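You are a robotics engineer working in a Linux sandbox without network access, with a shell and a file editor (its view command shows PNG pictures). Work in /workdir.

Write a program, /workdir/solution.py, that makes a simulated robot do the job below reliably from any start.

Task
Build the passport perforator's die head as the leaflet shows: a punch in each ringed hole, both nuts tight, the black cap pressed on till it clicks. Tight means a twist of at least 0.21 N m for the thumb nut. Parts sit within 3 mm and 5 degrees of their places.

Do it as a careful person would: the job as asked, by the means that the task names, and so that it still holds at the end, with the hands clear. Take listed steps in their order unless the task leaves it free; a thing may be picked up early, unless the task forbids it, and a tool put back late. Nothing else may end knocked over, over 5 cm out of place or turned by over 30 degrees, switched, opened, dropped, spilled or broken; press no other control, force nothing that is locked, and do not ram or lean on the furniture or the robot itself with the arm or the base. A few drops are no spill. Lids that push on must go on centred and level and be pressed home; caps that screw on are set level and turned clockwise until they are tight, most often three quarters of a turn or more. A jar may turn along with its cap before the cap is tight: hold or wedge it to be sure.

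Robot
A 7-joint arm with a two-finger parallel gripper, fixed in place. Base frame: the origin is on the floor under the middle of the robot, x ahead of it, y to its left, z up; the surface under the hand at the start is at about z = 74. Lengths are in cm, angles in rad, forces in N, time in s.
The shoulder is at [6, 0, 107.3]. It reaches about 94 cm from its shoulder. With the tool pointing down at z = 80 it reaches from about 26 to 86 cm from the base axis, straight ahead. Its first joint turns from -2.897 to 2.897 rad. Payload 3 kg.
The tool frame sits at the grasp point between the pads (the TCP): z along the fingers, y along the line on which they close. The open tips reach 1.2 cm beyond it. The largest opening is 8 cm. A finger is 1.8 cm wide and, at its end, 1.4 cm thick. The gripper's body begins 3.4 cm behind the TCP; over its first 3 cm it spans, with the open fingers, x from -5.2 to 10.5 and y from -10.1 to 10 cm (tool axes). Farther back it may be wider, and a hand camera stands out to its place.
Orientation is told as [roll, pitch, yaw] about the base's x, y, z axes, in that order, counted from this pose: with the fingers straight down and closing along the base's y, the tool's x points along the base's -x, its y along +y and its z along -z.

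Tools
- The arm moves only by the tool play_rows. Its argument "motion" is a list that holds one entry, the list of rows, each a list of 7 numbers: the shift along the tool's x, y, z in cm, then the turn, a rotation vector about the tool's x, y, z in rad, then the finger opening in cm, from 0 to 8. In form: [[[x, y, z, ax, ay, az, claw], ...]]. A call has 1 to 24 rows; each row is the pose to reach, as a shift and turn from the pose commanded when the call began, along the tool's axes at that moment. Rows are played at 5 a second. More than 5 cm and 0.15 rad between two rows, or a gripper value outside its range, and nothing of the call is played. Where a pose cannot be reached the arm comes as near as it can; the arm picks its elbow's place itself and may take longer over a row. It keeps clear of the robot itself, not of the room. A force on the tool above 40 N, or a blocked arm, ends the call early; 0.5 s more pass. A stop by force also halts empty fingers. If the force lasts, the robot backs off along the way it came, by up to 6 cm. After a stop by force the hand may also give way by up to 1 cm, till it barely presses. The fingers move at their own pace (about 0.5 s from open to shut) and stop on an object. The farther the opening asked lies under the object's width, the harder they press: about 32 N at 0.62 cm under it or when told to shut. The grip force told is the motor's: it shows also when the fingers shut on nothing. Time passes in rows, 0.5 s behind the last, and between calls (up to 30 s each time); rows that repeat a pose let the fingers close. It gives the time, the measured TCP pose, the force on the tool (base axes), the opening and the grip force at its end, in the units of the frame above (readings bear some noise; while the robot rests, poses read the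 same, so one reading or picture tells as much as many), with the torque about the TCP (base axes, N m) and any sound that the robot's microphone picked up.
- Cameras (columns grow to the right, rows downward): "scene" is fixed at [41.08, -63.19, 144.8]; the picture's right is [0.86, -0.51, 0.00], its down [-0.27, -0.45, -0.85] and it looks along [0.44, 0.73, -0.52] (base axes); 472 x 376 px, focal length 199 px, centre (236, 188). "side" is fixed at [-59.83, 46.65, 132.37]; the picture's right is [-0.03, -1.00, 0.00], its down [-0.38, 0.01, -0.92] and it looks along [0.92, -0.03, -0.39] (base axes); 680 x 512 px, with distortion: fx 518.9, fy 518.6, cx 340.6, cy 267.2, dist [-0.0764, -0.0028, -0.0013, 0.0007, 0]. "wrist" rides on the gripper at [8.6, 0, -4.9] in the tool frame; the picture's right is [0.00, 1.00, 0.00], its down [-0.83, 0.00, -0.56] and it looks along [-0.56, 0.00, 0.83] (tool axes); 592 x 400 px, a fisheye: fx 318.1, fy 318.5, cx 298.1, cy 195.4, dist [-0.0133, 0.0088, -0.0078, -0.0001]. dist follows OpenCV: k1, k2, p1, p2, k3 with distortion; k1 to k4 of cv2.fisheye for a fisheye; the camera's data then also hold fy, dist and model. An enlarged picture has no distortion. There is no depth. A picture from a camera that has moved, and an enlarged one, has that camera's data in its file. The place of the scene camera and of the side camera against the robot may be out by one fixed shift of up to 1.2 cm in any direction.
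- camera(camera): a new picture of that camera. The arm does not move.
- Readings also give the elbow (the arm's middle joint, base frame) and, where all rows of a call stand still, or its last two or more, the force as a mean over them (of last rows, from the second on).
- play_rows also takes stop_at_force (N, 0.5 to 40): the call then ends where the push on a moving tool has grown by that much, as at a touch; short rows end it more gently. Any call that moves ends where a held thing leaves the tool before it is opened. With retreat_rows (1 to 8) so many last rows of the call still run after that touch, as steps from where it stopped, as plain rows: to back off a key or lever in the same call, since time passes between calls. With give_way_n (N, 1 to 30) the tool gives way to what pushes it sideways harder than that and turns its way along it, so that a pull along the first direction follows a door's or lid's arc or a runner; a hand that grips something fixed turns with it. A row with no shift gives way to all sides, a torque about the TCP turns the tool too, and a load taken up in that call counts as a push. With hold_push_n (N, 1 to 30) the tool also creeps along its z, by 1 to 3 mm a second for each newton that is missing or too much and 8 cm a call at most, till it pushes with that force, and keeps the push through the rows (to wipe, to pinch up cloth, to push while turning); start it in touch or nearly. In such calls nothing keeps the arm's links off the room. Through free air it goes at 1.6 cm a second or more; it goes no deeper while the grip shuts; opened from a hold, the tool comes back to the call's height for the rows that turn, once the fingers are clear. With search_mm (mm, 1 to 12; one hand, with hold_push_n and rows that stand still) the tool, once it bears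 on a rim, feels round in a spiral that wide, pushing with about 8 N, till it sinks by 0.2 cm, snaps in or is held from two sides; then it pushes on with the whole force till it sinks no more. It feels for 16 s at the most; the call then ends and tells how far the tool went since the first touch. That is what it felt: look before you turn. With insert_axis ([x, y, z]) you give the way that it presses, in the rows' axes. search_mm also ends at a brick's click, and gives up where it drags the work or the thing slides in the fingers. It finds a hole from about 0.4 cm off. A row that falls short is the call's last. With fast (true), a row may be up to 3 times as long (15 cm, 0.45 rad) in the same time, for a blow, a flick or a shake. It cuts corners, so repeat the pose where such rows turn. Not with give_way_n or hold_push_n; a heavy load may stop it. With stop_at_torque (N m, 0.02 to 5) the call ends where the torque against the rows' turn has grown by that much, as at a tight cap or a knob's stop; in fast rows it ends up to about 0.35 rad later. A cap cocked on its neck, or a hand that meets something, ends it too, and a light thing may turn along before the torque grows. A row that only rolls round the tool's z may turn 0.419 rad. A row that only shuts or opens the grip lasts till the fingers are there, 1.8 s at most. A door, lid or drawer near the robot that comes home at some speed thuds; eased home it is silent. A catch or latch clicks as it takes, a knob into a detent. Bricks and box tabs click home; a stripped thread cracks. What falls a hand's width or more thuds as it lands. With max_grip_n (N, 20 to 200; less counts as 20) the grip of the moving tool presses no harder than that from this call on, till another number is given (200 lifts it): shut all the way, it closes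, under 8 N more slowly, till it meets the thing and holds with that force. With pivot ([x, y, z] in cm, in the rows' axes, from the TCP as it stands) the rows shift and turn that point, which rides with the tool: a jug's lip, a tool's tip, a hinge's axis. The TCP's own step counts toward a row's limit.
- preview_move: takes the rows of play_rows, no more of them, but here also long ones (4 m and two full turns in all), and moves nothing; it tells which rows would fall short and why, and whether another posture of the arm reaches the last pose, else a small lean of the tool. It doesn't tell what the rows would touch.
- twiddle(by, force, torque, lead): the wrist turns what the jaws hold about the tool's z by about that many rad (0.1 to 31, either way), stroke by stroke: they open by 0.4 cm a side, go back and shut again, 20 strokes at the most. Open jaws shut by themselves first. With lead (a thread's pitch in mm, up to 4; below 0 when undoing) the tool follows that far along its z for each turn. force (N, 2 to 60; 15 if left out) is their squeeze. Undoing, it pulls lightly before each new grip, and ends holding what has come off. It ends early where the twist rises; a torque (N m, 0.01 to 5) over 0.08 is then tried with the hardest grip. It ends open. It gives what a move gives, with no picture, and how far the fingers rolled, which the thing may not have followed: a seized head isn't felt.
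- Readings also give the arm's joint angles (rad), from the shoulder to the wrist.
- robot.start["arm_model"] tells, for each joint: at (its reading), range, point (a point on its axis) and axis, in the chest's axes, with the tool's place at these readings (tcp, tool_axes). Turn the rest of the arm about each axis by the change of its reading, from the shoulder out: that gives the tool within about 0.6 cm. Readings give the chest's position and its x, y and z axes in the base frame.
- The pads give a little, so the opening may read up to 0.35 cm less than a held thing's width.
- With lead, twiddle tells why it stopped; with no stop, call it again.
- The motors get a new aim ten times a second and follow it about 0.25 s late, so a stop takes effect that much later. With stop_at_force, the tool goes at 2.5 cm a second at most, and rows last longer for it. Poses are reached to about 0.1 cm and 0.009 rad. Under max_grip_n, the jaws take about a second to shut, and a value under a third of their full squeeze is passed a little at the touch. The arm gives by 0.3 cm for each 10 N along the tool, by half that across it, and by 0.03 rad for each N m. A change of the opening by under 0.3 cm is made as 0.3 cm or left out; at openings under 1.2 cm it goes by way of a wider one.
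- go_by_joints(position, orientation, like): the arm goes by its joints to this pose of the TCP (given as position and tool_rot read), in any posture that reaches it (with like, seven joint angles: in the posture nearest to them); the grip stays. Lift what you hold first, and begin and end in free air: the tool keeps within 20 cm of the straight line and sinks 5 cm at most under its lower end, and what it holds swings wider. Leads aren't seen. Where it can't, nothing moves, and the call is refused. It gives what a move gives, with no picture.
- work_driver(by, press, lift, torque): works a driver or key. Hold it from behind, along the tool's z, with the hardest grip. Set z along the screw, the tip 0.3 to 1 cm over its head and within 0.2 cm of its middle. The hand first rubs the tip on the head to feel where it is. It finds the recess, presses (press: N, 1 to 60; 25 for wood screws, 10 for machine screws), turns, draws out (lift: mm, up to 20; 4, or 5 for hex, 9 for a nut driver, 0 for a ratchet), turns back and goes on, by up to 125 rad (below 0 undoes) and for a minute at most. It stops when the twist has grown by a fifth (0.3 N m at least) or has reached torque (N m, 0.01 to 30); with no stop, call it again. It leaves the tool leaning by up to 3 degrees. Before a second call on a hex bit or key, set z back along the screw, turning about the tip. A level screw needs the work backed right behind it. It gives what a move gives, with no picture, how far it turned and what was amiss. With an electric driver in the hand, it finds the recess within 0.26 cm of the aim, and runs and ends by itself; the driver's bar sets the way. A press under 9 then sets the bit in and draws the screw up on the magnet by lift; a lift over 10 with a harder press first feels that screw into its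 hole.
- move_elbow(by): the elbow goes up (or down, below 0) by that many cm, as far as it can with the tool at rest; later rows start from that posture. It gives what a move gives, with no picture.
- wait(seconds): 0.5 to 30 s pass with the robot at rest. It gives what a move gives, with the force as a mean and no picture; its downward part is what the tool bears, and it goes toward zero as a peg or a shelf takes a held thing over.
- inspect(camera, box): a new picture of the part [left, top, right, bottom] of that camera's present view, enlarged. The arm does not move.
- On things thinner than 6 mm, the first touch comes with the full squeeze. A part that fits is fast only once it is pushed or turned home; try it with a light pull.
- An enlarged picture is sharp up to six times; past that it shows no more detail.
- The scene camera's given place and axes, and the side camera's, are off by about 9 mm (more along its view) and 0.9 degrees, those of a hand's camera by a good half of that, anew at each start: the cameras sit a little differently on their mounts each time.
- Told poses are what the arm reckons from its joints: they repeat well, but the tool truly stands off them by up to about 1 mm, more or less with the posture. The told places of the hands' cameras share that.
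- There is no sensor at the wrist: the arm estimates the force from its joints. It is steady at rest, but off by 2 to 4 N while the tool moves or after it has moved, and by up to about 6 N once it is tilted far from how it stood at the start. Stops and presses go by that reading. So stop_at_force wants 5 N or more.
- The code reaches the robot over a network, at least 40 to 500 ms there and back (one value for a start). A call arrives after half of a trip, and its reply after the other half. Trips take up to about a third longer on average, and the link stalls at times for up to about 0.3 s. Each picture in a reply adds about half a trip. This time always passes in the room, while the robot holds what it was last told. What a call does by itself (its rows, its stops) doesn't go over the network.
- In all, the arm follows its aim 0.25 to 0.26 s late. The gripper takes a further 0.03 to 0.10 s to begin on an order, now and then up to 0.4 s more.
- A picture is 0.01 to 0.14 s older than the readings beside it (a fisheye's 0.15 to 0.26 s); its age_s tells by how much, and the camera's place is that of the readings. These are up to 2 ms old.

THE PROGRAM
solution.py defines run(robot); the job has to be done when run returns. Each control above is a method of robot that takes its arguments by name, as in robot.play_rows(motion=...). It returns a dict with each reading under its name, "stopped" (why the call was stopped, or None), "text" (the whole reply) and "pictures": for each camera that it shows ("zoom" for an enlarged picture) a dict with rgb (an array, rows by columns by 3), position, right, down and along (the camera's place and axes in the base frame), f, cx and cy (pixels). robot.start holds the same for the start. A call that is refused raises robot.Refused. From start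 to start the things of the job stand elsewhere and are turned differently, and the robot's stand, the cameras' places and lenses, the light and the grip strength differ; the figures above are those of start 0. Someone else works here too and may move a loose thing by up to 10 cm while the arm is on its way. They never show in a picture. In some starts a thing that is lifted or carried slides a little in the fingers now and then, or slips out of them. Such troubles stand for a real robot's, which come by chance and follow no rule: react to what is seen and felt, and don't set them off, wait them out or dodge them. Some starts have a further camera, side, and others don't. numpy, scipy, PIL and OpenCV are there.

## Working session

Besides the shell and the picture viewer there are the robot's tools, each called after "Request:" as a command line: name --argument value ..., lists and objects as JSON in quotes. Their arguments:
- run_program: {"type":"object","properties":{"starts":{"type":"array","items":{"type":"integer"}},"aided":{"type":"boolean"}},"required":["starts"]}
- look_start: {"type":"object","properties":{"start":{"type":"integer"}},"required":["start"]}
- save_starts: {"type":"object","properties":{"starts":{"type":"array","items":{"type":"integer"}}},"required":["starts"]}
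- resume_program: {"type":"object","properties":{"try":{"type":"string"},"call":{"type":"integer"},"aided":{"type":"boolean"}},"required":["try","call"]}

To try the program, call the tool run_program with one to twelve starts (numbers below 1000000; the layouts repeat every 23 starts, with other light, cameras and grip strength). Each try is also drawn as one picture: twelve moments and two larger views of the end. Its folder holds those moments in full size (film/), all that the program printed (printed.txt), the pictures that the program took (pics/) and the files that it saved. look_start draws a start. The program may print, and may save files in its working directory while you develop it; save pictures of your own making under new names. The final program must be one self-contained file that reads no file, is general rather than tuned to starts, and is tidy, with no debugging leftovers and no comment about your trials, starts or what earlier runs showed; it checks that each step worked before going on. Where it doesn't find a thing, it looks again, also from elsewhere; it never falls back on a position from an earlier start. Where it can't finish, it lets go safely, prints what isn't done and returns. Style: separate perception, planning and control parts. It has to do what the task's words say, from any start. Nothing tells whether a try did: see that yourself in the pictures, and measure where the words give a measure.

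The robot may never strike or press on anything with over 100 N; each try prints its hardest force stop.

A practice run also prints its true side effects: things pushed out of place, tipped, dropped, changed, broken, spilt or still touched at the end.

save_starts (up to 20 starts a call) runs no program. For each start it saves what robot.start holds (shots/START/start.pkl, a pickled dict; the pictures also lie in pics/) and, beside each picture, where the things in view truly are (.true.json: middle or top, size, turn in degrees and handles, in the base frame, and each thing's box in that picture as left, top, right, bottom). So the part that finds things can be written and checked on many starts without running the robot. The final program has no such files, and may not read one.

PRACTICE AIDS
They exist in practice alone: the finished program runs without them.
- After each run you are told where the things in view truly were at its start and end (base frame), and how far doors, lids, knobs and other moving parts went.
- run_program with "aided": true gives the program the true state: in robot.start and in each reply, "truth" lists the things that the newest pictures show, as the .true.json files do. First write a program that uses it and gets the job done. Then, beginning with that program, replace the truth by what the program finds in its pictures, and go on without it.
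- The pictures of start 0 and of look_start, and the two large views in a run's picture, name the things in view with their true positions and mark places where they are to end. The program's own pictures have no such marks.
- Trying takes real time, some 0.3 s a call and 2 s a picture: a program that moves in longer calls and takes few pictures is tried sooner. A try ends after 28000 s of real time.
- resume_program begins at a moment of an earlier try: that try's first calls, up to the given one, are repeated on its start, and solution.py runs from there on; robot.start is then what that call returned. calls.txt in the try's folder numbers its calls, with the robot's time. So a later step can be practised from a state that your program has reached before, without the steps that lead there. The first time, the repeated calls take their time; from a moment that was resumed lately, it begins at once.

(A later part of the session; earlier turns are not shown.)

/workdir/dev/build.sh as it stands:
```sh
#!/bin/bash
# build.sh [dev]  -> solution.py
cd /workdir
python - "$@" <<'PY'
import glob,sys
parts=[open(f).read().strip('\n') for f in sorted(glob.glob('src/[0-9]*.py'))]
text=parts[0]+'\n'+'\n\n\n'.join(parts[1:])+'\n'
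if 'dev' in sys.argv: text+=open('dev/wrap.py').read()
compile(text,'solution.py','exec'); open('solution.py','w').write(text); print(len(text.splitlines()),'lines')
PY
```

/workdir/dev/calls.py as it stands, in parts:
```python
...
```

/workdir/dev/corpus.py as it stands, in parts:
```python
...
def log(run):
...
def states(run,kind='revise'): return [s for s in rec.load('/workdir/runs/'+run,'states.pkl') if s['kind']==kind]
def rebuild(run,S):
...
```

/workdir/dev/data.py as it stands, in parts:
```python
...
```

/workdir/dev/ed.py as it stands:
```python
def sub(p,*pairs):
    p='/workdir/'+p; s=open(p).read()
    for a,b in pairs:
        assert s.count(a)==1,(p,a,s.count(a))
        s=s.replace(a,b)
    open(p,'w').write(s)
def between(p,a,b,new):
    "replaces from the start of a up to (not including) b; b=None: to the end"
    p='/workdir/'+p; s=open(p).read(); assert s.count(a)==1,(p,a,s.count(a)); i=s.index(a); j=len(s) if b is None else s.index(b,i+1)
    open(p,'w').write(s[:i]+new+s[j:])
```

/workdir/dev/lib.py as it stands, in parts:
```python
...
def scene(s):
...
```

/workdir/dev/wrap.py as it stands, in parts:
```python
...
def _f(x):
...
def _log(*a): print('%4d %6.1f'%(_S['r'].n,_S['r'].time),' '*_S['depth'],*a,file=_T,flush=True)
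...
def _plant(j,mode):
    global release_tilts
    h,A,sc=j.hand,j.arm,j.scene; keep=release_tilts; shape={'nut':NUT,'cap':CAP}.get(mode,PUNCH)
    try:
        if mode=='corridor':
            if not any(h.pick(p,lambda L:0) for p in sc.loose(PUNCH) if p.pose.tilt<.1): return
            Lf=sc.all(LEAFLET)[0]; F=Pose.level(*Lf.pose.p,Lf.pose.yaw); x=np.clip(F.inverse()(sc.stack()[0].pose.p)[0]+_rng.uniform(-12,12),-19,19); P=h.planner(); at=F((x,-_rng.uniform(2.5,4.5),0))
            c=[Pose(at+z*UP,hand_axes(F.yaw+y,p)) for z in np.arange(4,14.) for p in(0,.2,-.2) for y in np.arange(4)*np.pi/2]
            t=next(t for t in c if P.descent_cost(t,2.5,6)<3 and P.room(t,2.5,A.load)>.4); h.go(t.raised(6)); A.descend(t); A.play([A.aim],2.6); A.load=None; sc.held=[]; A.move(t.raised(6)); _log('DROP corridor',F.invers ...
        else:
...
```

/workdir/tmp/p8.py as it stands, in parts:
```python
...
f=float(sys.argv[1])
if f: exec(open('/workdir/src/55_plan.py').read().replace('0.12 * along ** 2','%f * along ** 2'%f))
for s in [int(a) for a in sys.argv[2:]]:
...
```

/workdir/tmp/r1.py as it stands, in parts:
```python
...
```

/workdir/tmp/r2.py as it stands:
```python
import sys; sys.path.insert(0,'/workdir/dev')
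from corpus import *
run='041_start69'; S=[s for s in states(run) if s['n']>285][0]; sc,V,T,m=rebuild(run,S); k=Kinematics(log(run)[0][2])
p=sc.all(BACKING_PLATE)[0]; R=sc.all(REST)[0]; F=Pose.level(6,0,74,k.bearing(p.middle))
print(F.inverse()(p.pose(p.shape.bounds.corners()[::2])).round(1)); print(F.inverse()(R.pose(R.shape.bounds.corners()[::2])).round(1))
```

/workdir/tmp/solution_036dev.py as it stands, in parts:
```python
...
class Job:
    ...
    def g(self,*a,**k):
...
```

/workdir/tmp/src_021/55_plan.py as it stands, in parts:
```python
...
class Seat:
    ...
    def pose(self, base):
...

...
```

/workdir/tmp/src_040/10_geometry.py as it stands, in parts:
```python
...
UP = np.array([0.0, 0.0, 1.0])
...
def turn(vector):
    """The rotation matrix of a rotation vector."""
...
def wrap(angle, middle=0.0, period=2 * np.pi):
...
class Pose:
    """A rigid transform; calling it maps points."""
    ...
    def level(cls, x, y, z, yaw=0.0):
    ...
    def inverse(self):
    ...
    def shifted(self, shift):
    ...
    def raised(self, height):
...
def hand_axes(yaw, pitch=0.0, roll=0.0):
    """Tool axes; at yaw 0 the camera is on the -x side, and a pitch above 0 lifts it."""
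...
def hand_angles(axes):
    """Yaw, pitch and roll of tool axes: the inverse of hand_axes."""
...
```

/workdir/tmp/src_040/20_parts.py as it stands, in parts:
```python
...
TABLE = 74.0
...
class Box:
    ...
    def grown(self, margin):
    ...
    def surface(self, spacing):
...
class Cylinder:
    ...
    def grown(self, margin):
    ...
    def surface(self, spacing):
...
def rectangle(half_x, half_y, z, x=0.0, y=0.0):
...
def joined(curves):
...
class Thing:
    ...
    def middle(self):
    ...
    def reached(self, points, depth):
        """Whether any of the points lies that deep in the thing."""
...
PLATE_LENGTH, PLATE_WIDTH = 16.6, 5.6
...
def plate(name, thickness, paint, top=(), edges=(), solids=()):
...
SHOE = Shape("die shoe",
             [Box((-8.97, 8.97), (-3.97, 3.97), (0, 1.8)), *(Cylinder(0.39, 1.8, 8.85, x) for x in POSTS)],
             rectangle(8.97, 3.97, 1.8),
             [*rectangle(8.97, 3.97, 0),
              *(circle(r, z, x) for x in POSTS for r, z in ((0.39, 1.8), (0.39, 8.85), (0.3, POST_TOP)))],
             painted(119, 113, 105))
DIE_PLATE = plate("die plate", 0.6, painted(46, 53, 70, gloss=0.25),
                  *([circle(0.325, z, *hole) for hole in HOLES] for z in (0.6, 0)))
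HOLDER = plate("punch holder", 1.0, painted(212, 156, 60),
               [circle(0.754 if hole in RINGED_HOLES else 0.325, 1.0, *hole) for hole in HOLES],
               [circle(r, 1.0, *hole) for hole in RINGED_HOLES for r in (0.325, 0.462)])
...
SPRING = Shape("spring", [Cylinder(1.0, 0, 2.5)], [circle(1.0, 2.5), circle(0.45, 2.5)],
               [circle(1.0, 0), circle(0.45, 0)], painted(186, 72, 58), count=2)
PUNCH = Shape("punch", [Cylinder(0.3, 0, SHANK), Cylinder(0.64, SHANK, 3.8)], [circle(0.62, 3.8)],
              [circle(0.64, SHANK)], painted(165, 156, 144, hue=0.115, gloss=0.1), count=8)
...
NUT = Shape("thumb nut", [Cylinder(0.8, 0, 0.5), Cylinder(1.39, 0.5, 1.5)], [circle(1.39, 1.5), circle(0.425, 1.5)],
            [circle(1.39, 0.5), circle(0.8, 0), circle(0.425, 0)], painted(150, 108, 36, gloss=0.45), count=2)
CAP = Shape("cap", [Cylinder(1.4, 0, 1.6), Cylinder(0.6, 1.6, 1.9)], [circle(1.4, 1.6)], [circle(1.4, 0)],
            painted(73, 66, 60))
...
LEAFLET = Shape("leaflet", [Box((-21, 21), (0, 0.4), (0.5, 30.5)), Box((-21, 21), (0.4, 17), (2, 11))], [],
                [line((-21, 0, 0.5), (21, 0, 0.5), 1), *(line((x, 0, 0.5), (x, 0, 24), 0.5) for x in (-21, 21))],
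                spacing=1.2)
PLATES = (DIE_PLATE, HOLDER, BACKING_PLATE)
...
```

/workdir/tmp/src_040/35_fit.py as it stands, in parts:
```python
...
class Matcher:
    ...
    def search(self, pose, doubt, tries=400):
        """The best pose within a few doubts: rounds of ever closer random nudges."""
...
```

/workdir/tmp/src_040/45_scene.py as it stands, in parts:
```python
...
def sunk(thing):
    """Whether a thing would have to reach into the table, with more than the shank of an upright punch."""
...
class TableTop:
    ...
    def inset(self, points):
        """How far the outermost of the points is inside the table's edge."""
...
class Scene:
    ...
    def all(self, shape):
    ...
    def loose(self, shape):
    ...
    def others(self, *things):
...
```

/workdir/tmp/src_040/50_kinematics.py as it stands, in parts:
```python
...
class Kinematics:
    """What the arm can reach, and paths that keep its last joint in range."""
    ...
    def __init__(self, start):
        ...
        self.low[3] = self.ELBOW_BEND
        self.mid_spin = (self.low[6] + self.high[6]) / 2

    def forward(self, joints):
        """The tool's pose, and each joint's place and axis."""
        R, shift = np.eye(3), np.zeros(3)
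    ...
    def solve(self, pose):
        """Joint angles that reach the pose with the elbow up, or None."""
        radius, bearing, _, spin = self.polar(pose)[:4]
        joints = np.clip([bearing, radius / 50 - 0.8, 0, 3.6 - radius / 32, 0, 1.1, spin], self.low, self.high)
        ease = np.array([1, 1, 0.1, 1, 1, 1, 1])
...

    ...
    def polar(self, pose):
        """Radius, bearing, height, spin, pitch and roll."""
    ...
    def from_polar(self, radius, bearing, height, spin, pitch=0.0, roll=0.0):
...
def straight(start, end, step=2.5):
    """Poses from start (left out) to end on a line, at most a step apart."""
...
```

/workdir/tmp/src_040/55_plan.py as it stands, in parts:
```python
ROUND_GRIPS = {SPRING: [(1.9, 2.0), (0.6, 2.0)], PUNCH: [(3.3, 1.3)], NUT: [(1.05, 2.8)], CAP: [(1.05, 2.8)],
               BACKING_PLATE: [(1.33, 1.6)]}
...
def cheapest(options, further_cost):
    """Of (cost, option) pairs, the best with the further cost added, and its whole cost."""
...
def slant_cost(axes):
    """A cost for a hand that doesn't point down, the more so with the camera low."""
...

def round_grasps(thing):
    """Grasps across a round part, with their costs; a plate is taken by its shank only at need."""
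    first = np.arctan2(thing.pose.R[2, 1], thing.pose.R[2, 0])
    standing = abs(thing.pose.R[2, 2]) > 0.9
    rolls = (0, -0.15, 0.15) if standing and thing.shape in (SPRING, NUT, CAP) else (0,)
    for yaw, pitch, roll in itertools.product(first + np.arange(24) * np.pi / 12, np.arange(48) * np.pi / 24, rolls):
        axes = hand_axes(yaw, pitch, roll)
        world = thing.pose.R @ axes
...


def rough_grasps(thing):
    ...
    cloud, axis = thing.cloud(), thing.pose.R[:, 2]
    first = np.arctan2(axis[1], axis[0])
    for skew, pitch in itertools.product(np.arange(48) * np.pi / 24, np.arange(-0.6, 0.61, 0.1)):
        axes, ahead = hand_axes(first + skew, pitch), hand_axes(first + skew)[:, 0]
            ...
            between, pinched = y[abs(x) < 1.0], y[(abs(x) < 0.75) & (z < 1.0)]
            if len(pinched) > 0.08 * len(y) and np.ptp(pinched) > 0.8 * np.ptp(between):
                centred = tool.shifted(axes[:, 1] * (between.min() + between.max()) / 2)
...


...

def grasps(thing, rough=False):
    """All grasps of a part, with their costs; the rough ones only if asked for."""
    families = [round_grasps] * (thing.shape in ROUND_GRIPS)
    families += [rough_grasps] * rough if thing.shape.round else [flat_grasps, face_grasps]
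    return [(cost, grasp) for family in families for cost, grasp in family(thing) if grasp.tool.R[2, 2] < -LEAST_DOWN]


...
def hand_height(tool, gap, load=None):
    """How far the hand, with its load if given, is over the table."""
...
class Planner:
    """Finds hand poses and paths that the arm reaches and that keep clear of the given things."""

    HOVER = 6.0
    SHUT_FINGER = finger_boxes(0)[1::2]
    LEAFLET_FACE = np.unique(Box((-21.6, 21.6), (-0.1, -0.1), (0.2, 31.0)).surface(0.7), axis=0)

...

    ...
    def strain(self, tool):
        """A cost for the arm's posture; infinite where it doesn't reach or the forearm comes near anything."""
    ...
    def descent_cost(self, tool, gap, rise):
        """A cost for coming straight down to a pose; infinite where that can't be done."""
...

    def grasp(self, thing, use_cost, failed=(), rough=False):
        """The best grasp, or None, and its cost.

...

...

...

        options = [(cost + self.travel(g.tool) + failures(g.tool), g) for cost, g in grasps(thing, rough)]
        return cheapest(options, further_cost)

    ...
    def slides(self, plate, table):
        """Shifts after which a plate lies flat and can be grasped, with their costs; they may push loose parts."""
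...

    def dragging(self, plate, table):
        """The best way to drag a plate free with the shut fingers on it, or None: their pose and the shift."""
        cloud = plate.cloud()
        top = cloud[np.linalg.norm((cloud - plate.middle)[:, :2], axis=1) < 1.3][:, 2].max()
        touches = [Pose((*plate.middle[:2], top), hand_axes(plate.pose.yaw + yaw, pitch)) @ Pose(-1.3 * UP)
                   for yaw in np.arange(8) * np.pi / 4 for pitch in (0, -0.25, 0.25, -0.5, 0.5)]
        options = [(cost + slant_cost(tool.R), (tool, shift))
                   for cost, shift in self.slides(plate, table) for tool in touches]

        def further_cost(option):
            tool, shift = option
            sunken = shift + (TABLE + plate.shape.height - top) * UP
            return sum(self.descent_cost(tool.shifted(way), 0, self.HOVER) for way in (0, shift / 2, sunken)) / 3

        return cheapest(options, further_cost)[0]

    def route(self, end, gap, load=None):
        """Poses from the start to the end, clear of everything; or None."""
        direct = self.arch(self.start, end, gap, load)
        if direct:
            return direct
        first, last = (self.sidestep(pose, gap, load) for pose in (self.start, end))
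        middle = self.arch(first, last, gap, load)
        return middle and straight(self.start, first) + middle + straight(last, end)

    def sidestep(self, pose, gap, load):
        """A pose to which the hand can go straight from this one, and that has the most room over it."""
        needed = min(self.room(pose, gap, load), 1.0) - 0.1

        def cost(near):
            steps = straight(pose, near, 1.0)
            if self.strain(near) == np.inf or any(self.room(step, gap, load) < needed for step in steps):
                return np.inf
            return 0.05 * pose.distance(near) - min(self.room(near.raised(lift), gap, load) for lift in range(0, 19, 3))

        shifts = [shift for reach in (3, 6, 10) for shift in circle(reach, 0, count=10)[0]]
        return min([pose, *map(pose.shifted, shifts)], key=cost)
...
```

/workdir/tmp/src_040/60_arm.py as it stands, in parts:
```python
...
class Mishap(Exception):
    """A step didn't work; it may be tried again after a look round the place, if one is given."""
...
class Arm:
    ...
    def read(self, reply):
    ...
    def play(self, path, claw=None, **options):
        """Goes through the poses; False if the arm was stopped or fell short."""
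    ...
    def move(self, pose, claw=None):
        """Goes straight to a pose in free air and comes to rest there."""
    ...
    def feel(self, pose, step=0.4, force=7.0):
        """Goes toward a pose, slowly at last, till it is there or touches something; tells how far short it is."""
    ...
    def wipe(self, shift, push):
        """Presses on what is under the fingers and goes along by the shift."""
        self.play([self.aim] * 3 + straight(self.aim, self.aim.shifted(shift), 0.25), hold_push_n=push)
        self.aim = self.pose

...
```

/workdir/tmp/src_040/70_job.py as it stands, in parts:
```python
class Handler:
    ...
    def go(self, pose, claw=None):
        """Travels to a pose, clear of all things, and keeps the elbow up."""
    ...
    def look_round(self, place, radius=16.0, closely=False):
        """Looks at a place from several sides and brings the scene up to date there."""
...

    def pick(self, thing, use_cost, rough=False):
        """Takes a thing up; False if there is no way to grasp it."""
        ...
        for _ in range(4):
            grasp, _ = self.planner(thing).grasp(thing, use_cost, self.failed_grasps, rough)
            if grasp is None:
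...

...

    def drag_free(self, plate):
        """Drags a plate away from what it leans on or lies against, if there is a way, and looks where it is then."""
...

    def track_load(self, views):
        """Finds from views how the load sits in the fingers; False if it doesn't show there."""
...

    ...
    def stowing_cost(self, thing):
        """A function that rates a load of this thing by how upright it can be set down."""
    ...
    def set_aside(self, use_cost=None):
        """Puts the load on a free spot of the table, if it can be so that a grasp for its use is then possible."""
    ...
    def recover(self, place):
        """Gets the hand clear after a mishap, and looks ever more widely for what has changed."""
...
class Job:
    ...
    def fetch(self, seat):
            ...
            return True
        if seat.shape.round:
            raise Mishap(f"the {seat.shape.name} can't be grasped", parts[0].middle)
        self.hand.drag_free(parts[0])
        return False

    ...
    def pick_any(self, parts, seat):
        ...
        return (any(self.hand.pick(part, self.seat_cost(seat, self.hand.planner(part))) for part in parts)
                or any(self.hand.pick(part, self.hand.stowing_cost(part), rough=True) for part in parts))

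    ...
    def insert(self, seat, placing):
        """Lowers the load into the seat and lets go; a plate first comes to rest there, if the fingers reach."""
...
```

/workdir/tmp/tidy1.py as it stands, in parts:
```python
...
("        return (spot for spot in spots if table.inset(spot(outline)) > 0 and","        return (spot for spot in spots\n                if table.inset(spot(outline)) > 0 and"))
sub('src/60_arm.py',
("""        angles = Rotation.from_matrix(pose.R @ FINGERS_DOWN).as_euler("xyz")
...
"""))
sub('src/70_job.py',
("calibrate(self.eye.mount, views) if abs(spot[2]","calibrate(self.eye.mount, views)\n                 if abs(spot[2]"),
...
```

```bash
cd /workdir && cat > tmp/e1.py <<'E'
import sys; sys.path.insert(0,'/workdir/dev')
from ed import *
sub('src/50_kinematics.py',('''        self.mid_spin = (self.low[6] + self.high[6]) / 2
''','''        self.mid_spin = (self.low[6] + self.high[6]) / 2
        self.wrist = self.tool.inverse()(self.points[5])
        self.span = np.linalg.norm(self.forward(self.low)[1][5] - self.points[1])
'''),('''        radius, bearing, _, spin = self.polar(pose)[:4]
        joints = np.clip(''','''        x, y, z = pose.inverse()(self.points[1])
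        if np.hypot(np.hypot(x, y) - np.hypot(*self.wrist[:2]), z - self.wrist[2]) > self.span + 0.05:
            return None
        radius, bearing, _, spin = self.polar(pose)[:4]
        joints = np.clip('''))
sub('src/55_plan.py',('''    def route(self, end, gap, load=None):
''','''    def hauling(self, part):
        """The best way to drag a part nearer that is too far off to be grasped, or None; as for dragging."""
        radius, bearing = self.kinematics.polar(Pose(part.middle))[:2]
        if radius < self.FAR or abs(part.pose.R[2, 2]) < 0.9:
            return None
        cloud, inward = part.cloud(), -turn(bearing * UP)[:, 0]
        touches = []
        for way in np.arange(0, 8, 0.2):
            off = np.linalg.norm((cloud - part.middle - way * inward)[:, :2], axis=1)
            if (cloud[off < 0.7] - part.middle).dot(inward).max(initial=0) < way + 0.3:
                break
            spot = (*(part.middle + way * inward)[:2], cloud[off < 0.4][:, 2].max())
            touches += [(way, Pose(spot, hand_axes(bearing + np.pi, pitch)) @ Pose((0.9, 0, -1.2)))
                        for pitch in (0.5, 0.65, 0.8)]
        touches = [(way, tool) for way, tool in touches if self.strain(tool.raised(-0.3)) < np.inf][:9]
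        options = []
        for heading in np.arange(-1.2, 1.21, 0.2):
            for length in np.arange(1.0, 3.0 + part.shape.radius):
                shift = length * turn(heading * UP) @ inward
                if any(thing.reached(cloud + shift + 0.1 * UP, -0.05) for thing in self.things):
                    break
                gain = radius - self.kinematics.polar(Pose(part.middle + shift))[0]
                options += [(way + 0.3 * length - gain, (tool, shift)) for way, tool in touches if gain > 0.9]

        def further_cost(option):
            tool, shift = option
            return sum(self.descent_cost(tool.shifted(share * shift), 0, self.HOVER) for share in (0, 0.5, 1)) / 3

        return cheapest(options, further_cost)[0]

    def route(self, end, gap, load=None):
'''),('''    HOVER = 6.0
''','''    HOVER = 6.0
    FAR = 82.0
'''))
sub('src/60_arm.py',('''        """Presses on what is under the fingers and goes along by the shift."""
        self.play([self.aim] * 3 + straight(self.aim, self.aim.shifted(shift), 0.25), hold_push_n=push)
''','''        """Presses down on what is under the fingers and goes along by the shift."""
        path = [self.aim] * 3 + straight(self.aim, self.aim.shifted(shift), 0.25)
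        self.play(path, hold_push_n=push, insert_axis=(-UP @ self.aim.R).tolist())
'''))
between('src/70_job.py','    def drag_free(self, plate):','    def track_load','''    def drag_free(self, part):
        """Drags a part to where it can be grasped, if there is a way, and looks where it is then."""
        planner = self.planner(part)
        way = (part.shape in PLATES and planner.dragging(part, self.scene.table)) or planner.hauling(part)
        if way is None:
            raise Mishap(f"the {part.shape.name} can't be grasped", part.middle)
        tool, shift = way
        self.go(tool.raised(Planner.HOVER), 0.0)
        self.arm.feel(tool.raised(-0.4 if part.shape.round else -1.0), 0.25)
        self.arm.wipe(shift, 10 if part.shape.round else 14)
        self.arm.move(self.arm.aim.raised(Planner.HOVER))
        self.look_round(part.middle + shift)

''')
sub('src/70_job.py',('''        if seat.shape.round:
            raise Mishap(f"the {seat.shape.name} can't be grasped", parts[0].middle)
        self.hand.drag_free''','''        self.hand.drag_free'''))
E
python tmp/e1.py; export OMP_NUM_THREADS=1 OPENBLAS_NUM_THREADS=1; python tmp/r1.py | tail -17 | awk 'NR%4==1'; cat >> tmp/r2.py <<'E'
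P=Planner(k,sc.others(p),Pose(*S['aim'])); t=time.time(); w=P.dragging(p,sc.table); print(w,time.time()-t); w=P.hauling(p); print(F.inverse()(w[0].p),hand_angles(w[0].R),F.R.T@w[1],time.time()-t)
far=[Thing(SHOE,Pose.level(40,-60,74))]; P=Planner(k,far,k.from_polar(60,1,95,0)); F=Pose.level(6,0,74,1)
for sh,yaw in ((CAP,0),(NUT,0),(SPRING,0),(PUNCH,0),(DIE_PLATE,0),(DIE_PLATE,.8),(HOLDER,1.57)):
    out=[]
    for r in np.arange(89.5,97,.4):
        w=P.hauling(Thing(sh,F@Pose.level(r,0,0,yaw)))
        if not w: break
        out.append('%.1f:%.1f/%.2f/%.0f'%(r,r-F.inverse()(w[0]((-.9,0,1.2)))[0],hand_angles(w[0].R)[1],np.linalg.norm(w[1])))
    print(sh.name,out[:2],out[-2:])
E
python tmp/r2.py | tail -9
```

```text
cap 88.0 False [-2.09  0.65  0.  ] [-0.06 -0.    0.88] 1.5s
thumb nut 88.0 False [-2.09  0.65  0.  ] [-0.18 -0.    1.04] 1.5s
spring 88.0 False [-2.09  0.65  0.  ] [-0.4  -0.    0.92] 1.7s
punch 88.0 False [-2.09  0.65  0.  ] [-0.85 -0.    1.51] 1.1s
punch 90.0 False [-2.09  0.79 -0.  ] [-0.99  0.    1.79] 1.6s
None 3.8612940311431885
[89.059  0.012  3.036] (np.float64(-1.7691057899446252), np.float64(0.7999999999999998), np.float64(-1.1035311771647348e-17)) [-9.079  6.211  0.   ] 4.147896766662598
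cap ['89.5:0.2/0.80/4', '89.9:0.6/0.80/4'] ['89.9:0.6/0.80/4', '90.3:1.0/0.80/4']
thumb nut ['89.5:0.2/0.80/4', '89.9:0.6/0.80/4'] ['89.9:0.6/0.80/4', '90.3:1.0/0.80/4']
spring ['89.5:0.0/0.80/3', '89.9:0.4/0.80/3'] ['89.5:0.0/0.80/3', '89.9:0.4/0.80/3']
punch ['89.5:0.0/0.80/3', '89.9:0.0/0.80/3'] ['89.5:0.0/0.80/3', '89.9:0.0/0.80/3']
die plate ['89.5:0.6/0.80/11', '89.9:1.0/0.80/11'] ['96.3:7.4/0.80/11', '96.7:7.8/0.80/11']
die plate ['89.5:0.6/0.80/11', '89.9:1.0/0.80/11'] ['92.3:3.4/0.80/11', '92.7:3.8/0.80/11']
punch holder ['89.5:0.4/0.80/11', '89.9:0.8/0.80/11'] ['91.1:2.0/0.80/11', '91.5:2.4/0.80/11']
```

```bash
cd /workdir && grep -n "cap" runs/040_start103/trace.txt | cut -c1-170 | tail -n +2 | head -14
```

```text
647: 514 1184.5  > fill cap[0.  0.  0.7]
648: 514 1184.5    > pick cap@[77.65 48.75 74.  ] .
650: 517 1198.7     fit cap 0.70 d [-0.04  0.13  0.  ] [0. 0. 0.] err [-0.09 -0.02  0.05]
651: 517 1198.7    > pick cap@[77.61 48.88 74.  ] .
653: 519 1212.8     fit cap 0.75 d [ 0.02 -0.01  0.  ] [0. 0. 0.] err [-0.07 -0.03  0.05]
654: 519 1212.8     > take cap@[77.63 48.87 74.  ] w2.8 [76.84 47.49 76.1 ]/[-2.09  0.6   0.  ]
657: 522 1228.4      MISHAP the fingers didn't shut on the cap
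669: 534 1250.2    revised: gone | new cap@[79.83 52.54 74.  ] err [ 0.03 -0.16  0.05] | missing []
670: 534 1250.2  > fill cap[0.  0.  0.7]
671: 534 1250.2    > pick cap@[79.83 52.54 74.  ] .
672: 534 1250.2    > pick cap@[79.83 52.54 74.  ] .
673: 534 1250.2    MISHAP the cap can't be grasped
684: 544 1280.2    fit cap 0.83 d [-0.01 -0.01  0.  ] [0. 0. 0.] err [ 0.02 -0.17  0.05]
686: 544 1280.2  > fill cap[0.  0.  0.7]
```

```bash
cd /workdir && python dev/calls.py 040_start103 515 524 | cut -c1-200; python - <<'E'
import sys; sys.path.insert(0,'/workdir/dev')
from corpus import *
L=log('040_start103')
for c in range(515,530):
    for x in L[c][2].get('truth') or []:
        if 'cap' in x['name']: print(c,L[c][0],x['centre'],x.get('turn'),x.get('tilt'))
E
grep -l "didn't shut" runs/0[2-4]*/trace.txt | wc -l;  grep -h "didn't shut" runs/0[3-4]*/trace.txt | cut -c1-90 | awk '{print $NF}' | sort | uniq -c
```

```text
515 play_rows 24 t 1193.5 [58.3  56.19 88.92] q [ 0.81  1.07  0.18  0.85 -0.5   1.39 -1.06] F [-0.9 -0.9  0.4] 3.78 
516 play_rows 23 t 1198.7 [77.31 48.27 81.77] q [ 0.11  1.39  0.81  1.02 -0.71  0.43 -3.48] F [0.2 2.1 0.7] 3.78 
518 play_rows 5 t 1212.8 [76.86 47.49 82.  ] q [ 0.1   1.35  0.79  1.06 -0.71  0.47 -3.45] F [0.3 4.  0. ] 3.78 
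520 play_rows 2 t 1223.5 [76.87 47.51 82.12] q [ 0.1   1.35  0.79  1.06 -0.71  0.47 -3.45] F [-0.6  3.4 -0.6] 3.78 
521 play_rows 16 t 1227.3 [76.8  47.49 76.1 ] q [ 0.15  1.48  0.77  0.93 -0.71  0.45 -3.51] F [-0.1  2.8 -0.2] 3.78 
522 play_rows 1 t 1228.4 [76.8  47.49 76.1 ] q [ 0.15  1.48  0.77  0.93 -0.71  0.45 -3.51] F [-0.1  2.7 -0.1] 0.0 
523 play_rows 1 t 1229.2 [76.8  47.49 76.1 ] q [ 0.15  1.48  0.77  0.93 -0.71  0.45 -3.51] F [ 0.2  2.6 -0.3] 1.01 
524 play_rows 4 t 1230.6 [76.76 47.49 85.92] q [ 0.07  1.26  0.81  1.11 -0.7   0.51 -3.43] F [-0.7  2.7 -0.3] 1.01 
515 play_rows [77.7, 48.9, 74.9] None 0
516 play_rows [77.7, 48.9, 74.9] None 0
517 camera [77.7, 48.9, 74.9] None 0
518 play_rows [77.7, 48.9, 74.9] None 0
519 camera [77.7, 48.9, 74.9] None 0
520 play_rows [77.7, 48.9, 74.9] None 0
521 play_rows [77.7, 48.9, 74.9] None 0
522 play_rows [79.8, 52.7, 74.9] None 0
523 play_rows [79.8, 52.7, 74.9] None 0
524 play_rows [79.8, 52.7, 74.9] None 0
525 play_rows [79.8, 52.7, 74.9] None 0
526 go_by_joints [79.8, 52.7, 74.9] None 0
527 camera [79.8, 52.7, 74.9] None 0
528 play_rows [79.8, 52.7, 74.9] None 0
529 camera [79.8, 52.7, 74.9] None 0
6
      2 cap
      1 plate
      1 punch
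      1 spring
```

```bash
cd /workdir && cat > tmp/g1.py <<'E'
"bite of each grasp (how far the pads overlap the widest line of the part) and its outcome"
import sys,re; sys.path.insert(0,'/workdir/dev')
from lib import *
rows=[]
for f in sorted(glob.glob('runs/0[3-9]*/trace.txt')):
    L=open(f).read().splitlines()
    for i,l in enumerate(L):
        m=re.search(r'> take (.*?)@\[(.*?)\](T[\d.]+)? w([\d.]+) \[(.*?)\]/\[(.*?)\]',l)
        if not m: continue
        A=lambda s:np.array(s.split(),float); name,p,tilt,w,tp,ang=m[1],A(m[2]),float((m[3] or 'T0')[1:]),float(m[4]),A(m[5]),A(m[6])
        out='ok'
        for k in L[i+1:i+9]:
            if 'MISHAP' in k: out=k.split('MISHAP')[1].strip()[:32]; break
            if 'went' in k or '> sight' in k or '> set_aside' in k: break
        if tilt>.3 or (name.endswith('plate') or 'holder' in name) and w!=1.6: rows.append((name,'other',0,out,f,l[:5])); continue
        lo,hi={'spring':(0,2.5),'punch':(2.8,3.8),'thumb nut':(.5,1.5),'cap':(0,1.6),'backing plate':(.6,1.55)}[name]
        x,y,z=Pose(tp,hand_axes(*ang)).inverse()(p+np.linspace(lo,hi,30)[:,None]*UP).T
        rows.append((name,'axis',np.minimum(1.2-z,.9-abs(x)).max(),out,f,l[:5],ang[1],tilt))
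for name in sorted({r[0] for r in rows}):
    R=[r for r in rows if r[0]==name and r[1]=='axis']; b=np.array([r[2] for r in R])
    if len(b): print(name,len(b),'bites',np.histogram(b,[-9,0,.15,.25,.35,.45,.6,9])[0])
for r in rows:
    if r[3]!='ok': print(r[0],r[1],'%.2f'%r[2],r[3],r[4][5:-10],r[5],*r[6:])
print([(r[4][5:-10],round(r[2],2),r[6]) for r in rows if r[0]=='backing plate' and r[1]=='axis' and r[2]<.45 and r[3]=='ok'])
E
python tmp/g1.py 2>&1 | sed 's/np.float64//g' | cut -c1-900
```

```text
backing plate 140 bites [  0   0   1   2  14   7 116]
cap 50 bites [ 1  0  0  0  0  3 46]
punch 713 bites [  0   0   0   0   0   0 713]
spring 176 bites [  0   0   0   0   0   0 176]
thumb nut 105 bites [  0   0   0   0   0   0 105]
die plate other 0.00 the die plate slipped out of the 030_start32   40 
cap axis 0.57 the fingers didn't shut on the c 030_start34  421  0.65 0.0
punch holder other 0.00 the fingers didn't get down roun 030_start36   94 
punch axis 0.90 the punch slipped out of the fin 031_start34  142  0.0 0.0
thumb nut axis 0.90 the thumb nut slipped out of the 031_start34  294  0.0 0.0
thumb nut axis 0.90 the thumb nut slipped out of the 031_start38  398  0.0 0.0
thumb nut axis 0.90 the thumb nut slipped out of the 032_start41  265  0.0 0.0
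thumb nut axis 0.70 the thumb nut slipped out of the 032_start43  268  0.52 0.0
thumb nut other 0.00 the thumb nut slipped out of the 032_start43  352 
thumb nut other 0.00 the thumb nut slipped out of the 032_start43  406 
backing plate axis 0.62 the backing plate slipped out of 034_start34  533  0.0 0.0
spring axis 0.90 the spring slipped out of the fi 034_start43   62  0.0 0.0
backing plate axis 0.62 the backing plate slipped out of 034_start43  376  0.01 0.0
punch holder other 0.00 the punch holder slipped out of  035_start32  119 
spring axis 0.90 the fingers didn't shut on the s 036_start50   73  0.0 0.0
punch axis 0.90 the punch slipped out of the fin 036_start55  176  0.0 0.0
punch axis 0.65 the arm was stopped (stopped in  039_start17  233  0.0 0.0
punch axis 0.90 the punch slipped out of the fin 039_start18  146  0.0 0.0
punch axis 0.90 the fingers didn't shut on the p 040_start1  250  0.0 0.0
cap axis -0.13 the fingers didn't shut on the c 040_start103  519  0.6 0.0
backing plate axis 0.40 the fingers didn't shut on the b 041_start69  269  0.31 0.12
[('030_start35', (0.32), (0.38)), ('031_start35', (0.33), (0.39)), ('032_start42', (0.39), (0.3)), ('032_start46', (0.38), (0.33)), ('032_start49', (0.37), (0.14)), ('033_start13', (0.37), (0.27)), ('033_start36', (0.37), (0.25)), ('034_start13', (0.36), (0.26)), ('034_start36', (0.36), (0.25)), ('035_start14', (0.36), (0.49)), ('036_start56', (0.38), (0.11)), ('040_start102', (0.38), (0.11)), ('040_start102', (0.37), (0.1)), ('040_start104', (0.2), (0.36)), ('040_start3', (0.37), (0.14)), ('041_start60', (0.37), (0.49))]
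```

```bash
cd /workdir && export OMP_NUM_THREADS=1 OPENBLAS_NUM_THREADS=1; cat tmp/p1.py | cut -c1-260; cat > tmp/r3.py <<'E'
import sys; sys.path.insert(0,'/workdir/dev')
from corpus import *
run='040_start103'; S=[s for s in states(run,'step') if s['step']==20][0]; sc,V,T,m=rebuild(run,S); k=Kinematics(log(run)[0][2])
c=sc.all(CAP)[0]; Lf=sc.all(LEAFLET)[0]; F=Pose.level(*Lf.pose.p,Lf.pose.yaw); c.pose=Pose((77.63,48.87,74),c.pose.R); print('cap in leaflet frame',F.inverse()(c.middle),Lf.pose.yaw,k.bearing(c.middle))
P=Planner(k,sc.others(c),Pose(*S['aim']))
for roll in (0,-.15,.15,-.3,.3,-.45,.45):
  ok=[]
  for yaw in np.arange(-3.1,3.1,.05):
    for pitch in np.arange(0,1.2,.05):
        A=hand_axes(yaw,pitch,roll); t=c.pose.p+1.05*UP-A@(0,0,1.05); t=Pose(t,A)
        if hand_height(t,3.8)<.04: t=t.raised(.05-hand_height(t,3.8))
        if P.descent_cost(t,3.8,6)<np.inf: ok.append((yaw,pitch,t.p[2]))
  ok=np.array(ok); print(roll,len(ok),len(ok) and (ok.min(0),ok.max(0)))
E
python tmp/r3.py
```

```text
"nominal plan of all steps on the saved scenes"
import sys; sys.path.insert(0,'/workdir/dev')
from lib import *
class Tab:
    def __init__(s,K): s.h=ConvexHull(np.vstack([t.cloud()[:,:2] for t in K])).equations
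    def inset(s,p): return -(p[:,:2]@s.h[:,:2].T+s.h[:,2]).max()
only=[a for a in sys.argv[1:] if not a.isdigit()]
for s in [int(a) for a in sys.argv[1:] if a.isdigit()]:
    st,V,T,m,K=scene(s); k=Kinematics(st); fixed=[]; here=k.from_polar(60,k.bearing(K[0].pose.p),104,-3,.4); out=[]; t0=time.time()
    for seat in SEATS:
        base=next(t for t in K if t.shape is seat.base); parts=sorted([t for t in K if t.shape is seat.shape and t not in fixed],key=lambda p:-k.polar(p.pose)[0])
        if seat.shape is CAP:
            for t in fixed:
                if t.shape is NUT: t.pose=t.pose.raised(-.75)
        th=parts[0]
        if not only or seat.shape.name[:3] in only:
            t1=time.time()
            for th in parts:
                P=Planner(k,[t for t in K if t is not th],here)
                g,c=P.grasp(th,lambda L:P.placing(L,alike(seat.pose(base),seat.shape,12),seat.entry,seat.drop)[1])
                if g: break
            if g is None: out.append('%s:NOGRASP'%seat.shape.name)
            else:
                raw=g.tool.inverse()@th.pose; L=Load(th,raw,g.width); r1=P.route(g.tool.raised(6),g.width+1); P.start=g.tool.raised(6)
                pl,c2=P.placing(L,alike(seat.pose(base),seat.shape),seat.entry,seat.drop); here=(pl.goal@L.grip.inverse()).raised(seat.entry+1.6); r2=P.route(here,g.width,L)
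                if only or c>4 or not r1 or not r2 or raw.angle(L.grip)>.05 or th.pose.tilt>.05 or time.time()-t1>8: out.append('%s c%.1f tilt%.2f sq%.2f p%.2f d%.2f %.0fs%s%s'%(seat.shape.name,c,th.pose.tilt,raw.angle(squeezed(raw,th.shape)),hand_angles(here.
        th.pose=seat.pose(base); fixed.append(th)
    print(s,'%.0fs'%(time.time()-t0),*out,sep=' | ',flush=True)
cap in leaflet frame [25.205  3.517  0.95 ] -0.786839541559609 0.5988779984513917
0 11 (array([-1.75 ,  0.75 , 75.716]), array([-1.7  ,  1.1  , 77.024]))
-0.15 8 (array([-2.3  ,  0.65 , 75.946]), array([-2.25 ,  0.85 , 76.001]))
0.15 7 (array([-1.75 ,  0.7  , 75.966]), array([-1.65 ,  0.8  , 75.994]))
-0.3 20 (array([-2.5  ,  0.55 , 76.382]), array([-2.35 ,  0.9  , 76.712]))
0.3 2 (array([-1.75,  0.65, 76.4 ]), array([-1.75 ,  0.7  , 76.413]))
-0.45 60 (array([-2.8  ,  0.4  , 76.796]), array([-2.45 ,  0.95 , 78.212]))
0.45 0 0
```

```bash
cd /workdir && cat > tmp/e1.py <<'E'
import sys; sys.path.insert(0,'/workdir/dev')
from ed import *
between('src/55_plan.py','    def dragging(self, plate, table):','    def route(','''    def dragging(self, plate, table):
        """The best way to drag a plate free with the shut fingers on it, or None: their pose and the shift."""
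        cloud = plate.cloud()
        top = cloud[np.linalg.norm((cloud - plate.middle)[:, :2], axis=1) < 1.3][:, 2].max()
        touches = [Pose((*plate.middle[:2], top), hand_axes(plate.pose.yaw + yaw, pitch)) @ Pose(-1.3 * UP)
                   for yaw in np.arange(8) * np.pi / 4 for pitch in (0, -0.25, 0.25, -0.5, 0.5)]
        options = [(cost + slant_cost(tool.R), (tool, shift))
                   for cost, shift in self.slides(plate, table) for tool in touches]
        return cheapest(options, lambda way: self.drag_cost(*way, top - TABLE - plate.shape.height))[0]

    def hauling(self, plate):
        """The best way to drag a plate nearer by its rim when its middle is too far off, or None; as for dragging."""
        def excess(point):
            return max(0, self.kinematics.polar(Pose(point))[0] - self.EASY_REACH)

        bearing, thickness = self.kinematics.bearing(plate.middle), plate.shape.solids[0].high[2]
        outward, across, _ = turn(bearing * UP).T
        rim = plate.pose(joined(rectangle(PLATE_LENGTH / 2 - 0.8, PLATE_WIDTH / 2 - 0.8, thickness))[0][::3])
        touches = [(excess(spot) + 0.4 * abs((spot - plate.middle) @ across), spot) for spot in rim]
        touches = [(cost, Pose(spot, hand_axes(bearing + np.pi, pitch)) @ Pose((0.9, 0, -1.2)))
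                   for cost, spot in touches for pitch in (0.5, 0.65, 0.8)]
        options = []
        for heading in np.arange(-1.2, 1.21, 0.2):
            for length in np.arange(1.0, 12.1):
                shift = -length * turn(heading * UP) @ outward
                if any(thing.reached(plate.cloud() + shift + 0.2 * UP, 0) for thing in self.things):
                    break
                if (gain := excess(plate.middle) - excess(plate.middle + shift)) > 0.9:
                    options += [(cost + 0.3 * length - gain, (tool, shift)) for cost, tool in touches]
        return cheapest(options, lambda way: self.drag_cost(*way, 0))[0] if plate.pose.tilt < 0.45 else None

    def drag_cost(self, tool, shift, sink):
        """A cost for the shut fingers' way from a pose along a shift, at the end of which they may have sunk."""
        return sum(self.descent_cost(tool.shifted(way), 0, self.HOVER) for way in (0, shift / 2, shift - sink * UP)) / 3

''')
sub('src/55_plan.py',('    FAR = 82.0\n','    EASY_REACH = 80.0\n'),
('''def round_grasps(thing):
    """Grasps across a round part, with their costs; a plate is taken by its shank only at need."""
''','''def round_grasps(thing, fineness=1):
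    """Grasps across a round part, with their costs; a plate is taken by its shank only at need."""
'''),
('''    for yaw, pitch, roll in itertools.product(first + np.arange(24) * np.pi / 12, np.arange(48) * np.pi / 24, rolls):
''','''    yaws, pitches = (np.linspace(0, 2 * np.pi, count * fineness, endpoint=False) for count in (24, 48))
    for yaw, pitch, roll in itertools.product(first + yaws, pitches, rolls):
'''),
('''    first = np.arctan2(axis[1], axis[0])
    for skew''','''    first, least_share = np.arctan2(axis[1], axis[0]), 0.8 if thing.shape is PUNCH else 0.96
    for skew'''),
("np.ptp(pinched) > 0.8 * np.ptp(between)","np.ptp(pinched) > least_share * np.ptp(between)"),
('''def grasps(thing, rough=False):
    """All grasps of a part, with their costs; the rough ones only if asked for."""
    families = [round_grasps] * (thing.shape in ROUND_GRIPS)
    families += [rough_grasps] * rough if thing.shape.round else [flat_grasps, face_grasps]
''','''def grasps(thing, cramped=False):
    """All grasps of a part, with their costs; for a cramped place there are more, and rough ones too."""
    families = [partial(round_grasps, fineness=3 if cramped else 1)] * (thing.shape in ROUND_GRIPS)
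    families += [rough_grasps] * cramped if thing.shape.round else [flat_grasps, face_grasps]
'''),
("def grasp(self, thing, use_cost, failed=(), rough=False):","def grasp(self, thing, use_cost, failed=(), cramped=False):"),
("in grasps(thing, rough)]","in grasps(thing, cramped)]"))
between('src/70_job.py','    def drag_free(self, part):','    def track_load','''    def drag_free(self, plate):
        """Drags a plate toward where it can be grasped, if there is a way, and looks where it is then."""
        planner = self.planner(plate)
        way = planner.dragging(plate, self.scene.table) or planner.hauling(plate)
        if way is None:
            raise Mishap(f"the {plate.shape.name} can't be grasped", plate.middle)
        tool, shift = way
        self.go(tool.raised(Planner.HOVER), 0.0)
        self.arm.feel(tool.raised(-1.0), 0.25)
        self.arm.wipe(shift, 14)
        self.arm.move(self.arm.aim.raised(Planner.HOVER))
        self.look_round(plate.middle + shift)

''')
sub('src/70_job.py',('''        self.hand.drag_free''','''        if seat.shape.round:
            raise Mishap(f"the {seat.shape.name} can't be grasped", parts[0].middle)
        self.hand.drag_free'''),
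("def pick(self, thing, use_cost, rough=False):","def pick(self, thing, use_cost, cramped=False):"),
("self.failed_grasps, rough)","self.failed_grasps, cramped)"),("rough=True) for part","cramped=True) for part"))
E
python tmp/e1.py; export OMP_NUM_THREADS=1 OPENBLAS_NUM_THREADS=1; sed -i 's/^for sh,yaw in .*/for sh,yaw in ((DIE_PLATE,0),(DIE_PLATE,.8),(HOLDER,1.57)):/' tmp/r2.py; python tmp/r2.py | tail -5; python - <<'E'
import sys; sys.path.insert(0,'/workdir/dev')
from corpus import *
run='040_start103'; S=[s for s in states(run,'step') if s['step']==20][0]; sc,V,T,m=rebuild(run,S); k=Kinematics(log(run)[0][2])
c=sc.all(CAP)[0]; Lf=sc.all(LEAFLET)[0]; p0=Lf.pose; rng=np.random.default_rng(0)
for i in range(8):
    c.pose=Pose.level(*(np.array([77.7,48.9])+rng.normal(0,.15,2)),74,rng.uniform(0,6)); Lf.pose=p0.shifted(np.r_[rng.normal(0,.25,2),0]); P=Planner(k,sc.others(c),Pose(*S['aim'])); o=[]
    for cr in (0,1):
        t=time.time(); g,cost=P.grasp(c,lambda L:0,(),cr)
        if g: x,y,z=g.tool.inverse()(c.pose.p+np.linspace(0,1.6,30)[:,None]*UP).T
        o.append('%s %.0fs'%(g and '%s r%d c%.1f bite %.2f'%(np.round(hand_angles(g.tool.R),2),g.rough,cost,np.minimum(1.2-z,.9-abs(x)).max()),time.time()-t))
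    print(o)
E
```

```text
Bash has exited with returncode 1 and with the message: 'Shell command timed out.'.
```

```bash

```

```text
(no output)
```

```bash
cd /workdir; ps aux --sort=-%cpu | head -4 | cut -c1-150; grep -c cramped src/55_plan.py src/70_job.py; export OMP_NUM_THREADS=1 OPENBLAS_NUM_THREADS=1; timeout 100 python -u tmp/r2.py | tail -5
```

```text
USER       PID %CPU %MEM    VSZ   RSS TTY      STAT START   TIME COMMAND
root         1  0.3  0.3  66876 12688 ?        S<Ll 17:27   1:02 /process_api --firecracker-init --addr 0.0.0.0:2024 --max-ws-buffer-size 32768 --bloc
643       6157  0.2  0.0   7660  1112 ?        Sl   22:08   0:00 line_io_tools/binary_backend --uid 1000 --gid 1000 --startup-timeout 60 --env {"AWS_C
src/55_plan.py:6
src/70_job.py:3
 [ 64.3   7.3   0. ]]
None 3.814190626144409
[87.623  0.357  2.128] (np.float64(-1.7691057899446252), np.float64(0.65), np.float64(-5.290647274318216e-18)) [-9.904  6.776  0.   ] 4.095302581787109
die plate ['89.5:7.5/0.50/10', '89.9:7.5/0.50/10'] ['95.9:7.5/0.80/12', '96.3:7.5/0.80/12']
die plate ['89.5:6.5/0.50/10', '89.9:6.5/0.50/10'] ['95.1:6.5/0.80/12', '95.5:6.5/0.80/12']
```

```bash
cd /workdir && cat > tmp/e1.py <<'E'
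import sys; sys.path.insert(0,'/workdir/dev')
from ed import *
between('src/55_plan.py','        touches = [(excess(spot)','        options = []\n        for heading in np.arange(-1.2','''        touches = [(excess(spot) + 0.4 * abs((spot - plate.middle) @ across), Pose(spot, axes) @ Pose((0.9, 0, -1.2)))
                   for spot in rim for axes in (hand_axes(bearing + np.pi, pitch) for pitch in (0.5, 0.65, 0.8))]
        touches = [(cost, tool) for cost, tool in touches if self.descent_cost(tool, 0, self.HOVER) < np.inf]
        touches = sorted(touches, key=lambda touch: touch[0])[:8]
''')
E
python tmp/e1.py; export OMP_NUM_THREADS=1 OPENBLAS_NUM_THREADS=1; sed -i 's/np.arange(89.5,97,.4)/np.arange(89.5,97,1.)/' tmp/r2.py; time timeout 200 python -u tmp/r2.py | tail -5; cat > tmp/r4.py <<'E'
import sys; sys.path.insert(0,'/workdir/dev')
from corpus import *
run='040_start103'; S=[s for s in states(run,'step') if s['step']==20][0]; sc,V,T,m=rebuild(run,S); k=Kinematics(log(run)[0][2])
c=sc.all(CAP)[0]; Lf=sc.all(LEAFLET)[0]; p0=Lf.pose; rng=np.random.default_rng(0)
for i in range(6):
    c.pose=Pose.level(*(np.array([77.7,48.9])+rng.normal(0,.15,2)),74,rng.uniform(0,6)); Lf.pose=p0.shifted(np.r_[rng.normal(0,.25,2),0]); P=Planner(k,sc.others(c),Pose(*S['aim'])); o=[]
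    for cr in (0,1):
        t=time.time(); g,cost=P.grasp(c,lambda L:0,(),cr)
        if g: x,y,z=g.tool.inverse()(c.pose.p+np.linspace(0,1.6,30)[:,None]*UP).T
        o.append('%s %.0fs'%(g and '%s r%d c%.1f bite %.2f'%(np.round(hand_angles(g.tool.R),2),g.rough,cost,np.minimum(1.2-z,.9-abs(x)).max()),time.time()-t))
    print(o,flush=True)
E
timeout 300 python -u tmp/r4.py
```

```text
None 3.77138614654541
[87.623  0.357  2.128] (np.float64(-1.7691057899446252), np.float64(0.65), np.float64(-5.290647274318216e-18)) [-9.904  6.776  0.   ] 4.152270317077637
die plate ['89.5:7.5/0.50/10', '90.5:7.5/0.50/11'] ['95.5:7.5/0.80/12', '96.5:7.5/0.80/12']
die plate ['89.5:6.5/0.50/10', '90.5:6.5/0.50/11'] ['94.5:6.5/0.80/12', '95.5:6.5/0.80/12']
punch holder ['89.5:2.0/0.65/10', '90.5:2.0/0.80/11'] ['89.5:2.0/0.65/10', '90.5:2.0/0.80/11']
['None 1s', '[-1.76  0.83 -0.  ] r0 c4.1 bite 0.49 11s']
['[-1.64  0.79  0.15] r0 c6.8 bite 0.53 1s', '[-1.73  0.87  0.  ] r0 c4.4 bite 0.48 12s']
['[-1.66  0.79  0.15] r0 c7.8 bite 0.53 1s', '[-1.75  0.83  0.  ] r0 c4.4 bite 0.49 12s']
['[-1.73  0.79  0.  ] r0 c3.9 bite 0.51 1s', '[-1.73  0.79  0.  ] r0 c3.9 bite 0.51 11s']
['[-1.74  0.92 -0.  ] r0 c5.3 bite 0.48 1s', '[-1.74  0.83 -0.  ] r0 c4.1 bite 0.49 12s']
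['[-1.71  0.79  0.15] r0 c6.3 bite 0.53 2s', '[-2.14  0.74  0.  ] r0 c4.6 bite 0.53 13s']
real	0m8.225s
user	0m7.853s
sys	0m0.162s
```

```bash
cd /workdir && cat > tmp/e1.py <<'E'
import sys; sys.path.insert(0,'/workdir/dev')
from ed import *
sub('dev/wrap.py',('''        if mode=='corridor':
''','''        if mode.startswith('far'):
            shape=PLATES[int(mode[3])]; p=sc.loose(shape)[0]; K=h.kinematics; P=h.planner(p); tk=cKDTree(P.points[:2].T); spots=[]
            for b in h.middle_bearing+np.arange(-1.2,1.2,.03):
                at=lambda r:Pose.level(*K.from_polar(r,b,0,0).p[:2],TABLE,b+np.pi/2+float(mode[4:] or 0))
                o=np.vstack([at(r)(shape.bounds.grown(2).surface(1.5)) for r in (68,76,82,90)])
                if sc.table.inset(o)>0: spots.append((tk.query(o[:,:2])[0].min(),b,at(76)))
            room,b,spot=max(spots,key=lambda s:s[0]); _log('far spot',room,_f(spot)); h.free_spots=lambda *a:[spot]
            try:
                if not h.pick(p,h.stowing_cost(p)): return
                h.set_aside()
            finally: del h.free_spots
            out=turn(b*UP)[:,0]; t=Pose(spot.p-2.0*out+shape.solids[0].high[2]*UP,hand_axes(b+np.pi,.8))@Pose((.9,0,-1.2))
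            h.go(t.raised(6),0); A.feel(t.raised(-1),.25); A.wipe(out*14.3,14); A.move(A.aim.raised(6)); _log('DROP far'); h.recover(spot.p+13*out); h.recover(spot.p)
        elif mode=='corridor':
'''))
E
python tmp/e1.py; cat > dev/cfg.json <<'E'
{"69":{"stop":14},"0":{"plant":{"1":"far0"},"stop":2},"2":{"plant":{"1":"far1"},"stop":5},"4":{"plant":{"1":"far0.5"},"stop":2},"16":{"plant":{"1":"far1-.3"},"stop":5},"8":{"stop":2},"9":{"stop":2},
"12": {"plant": {"7": "corridor", "9": "corridor"}, "stop": 13}}
E
dev/build.sh dev
```

```text
2592 lines
```

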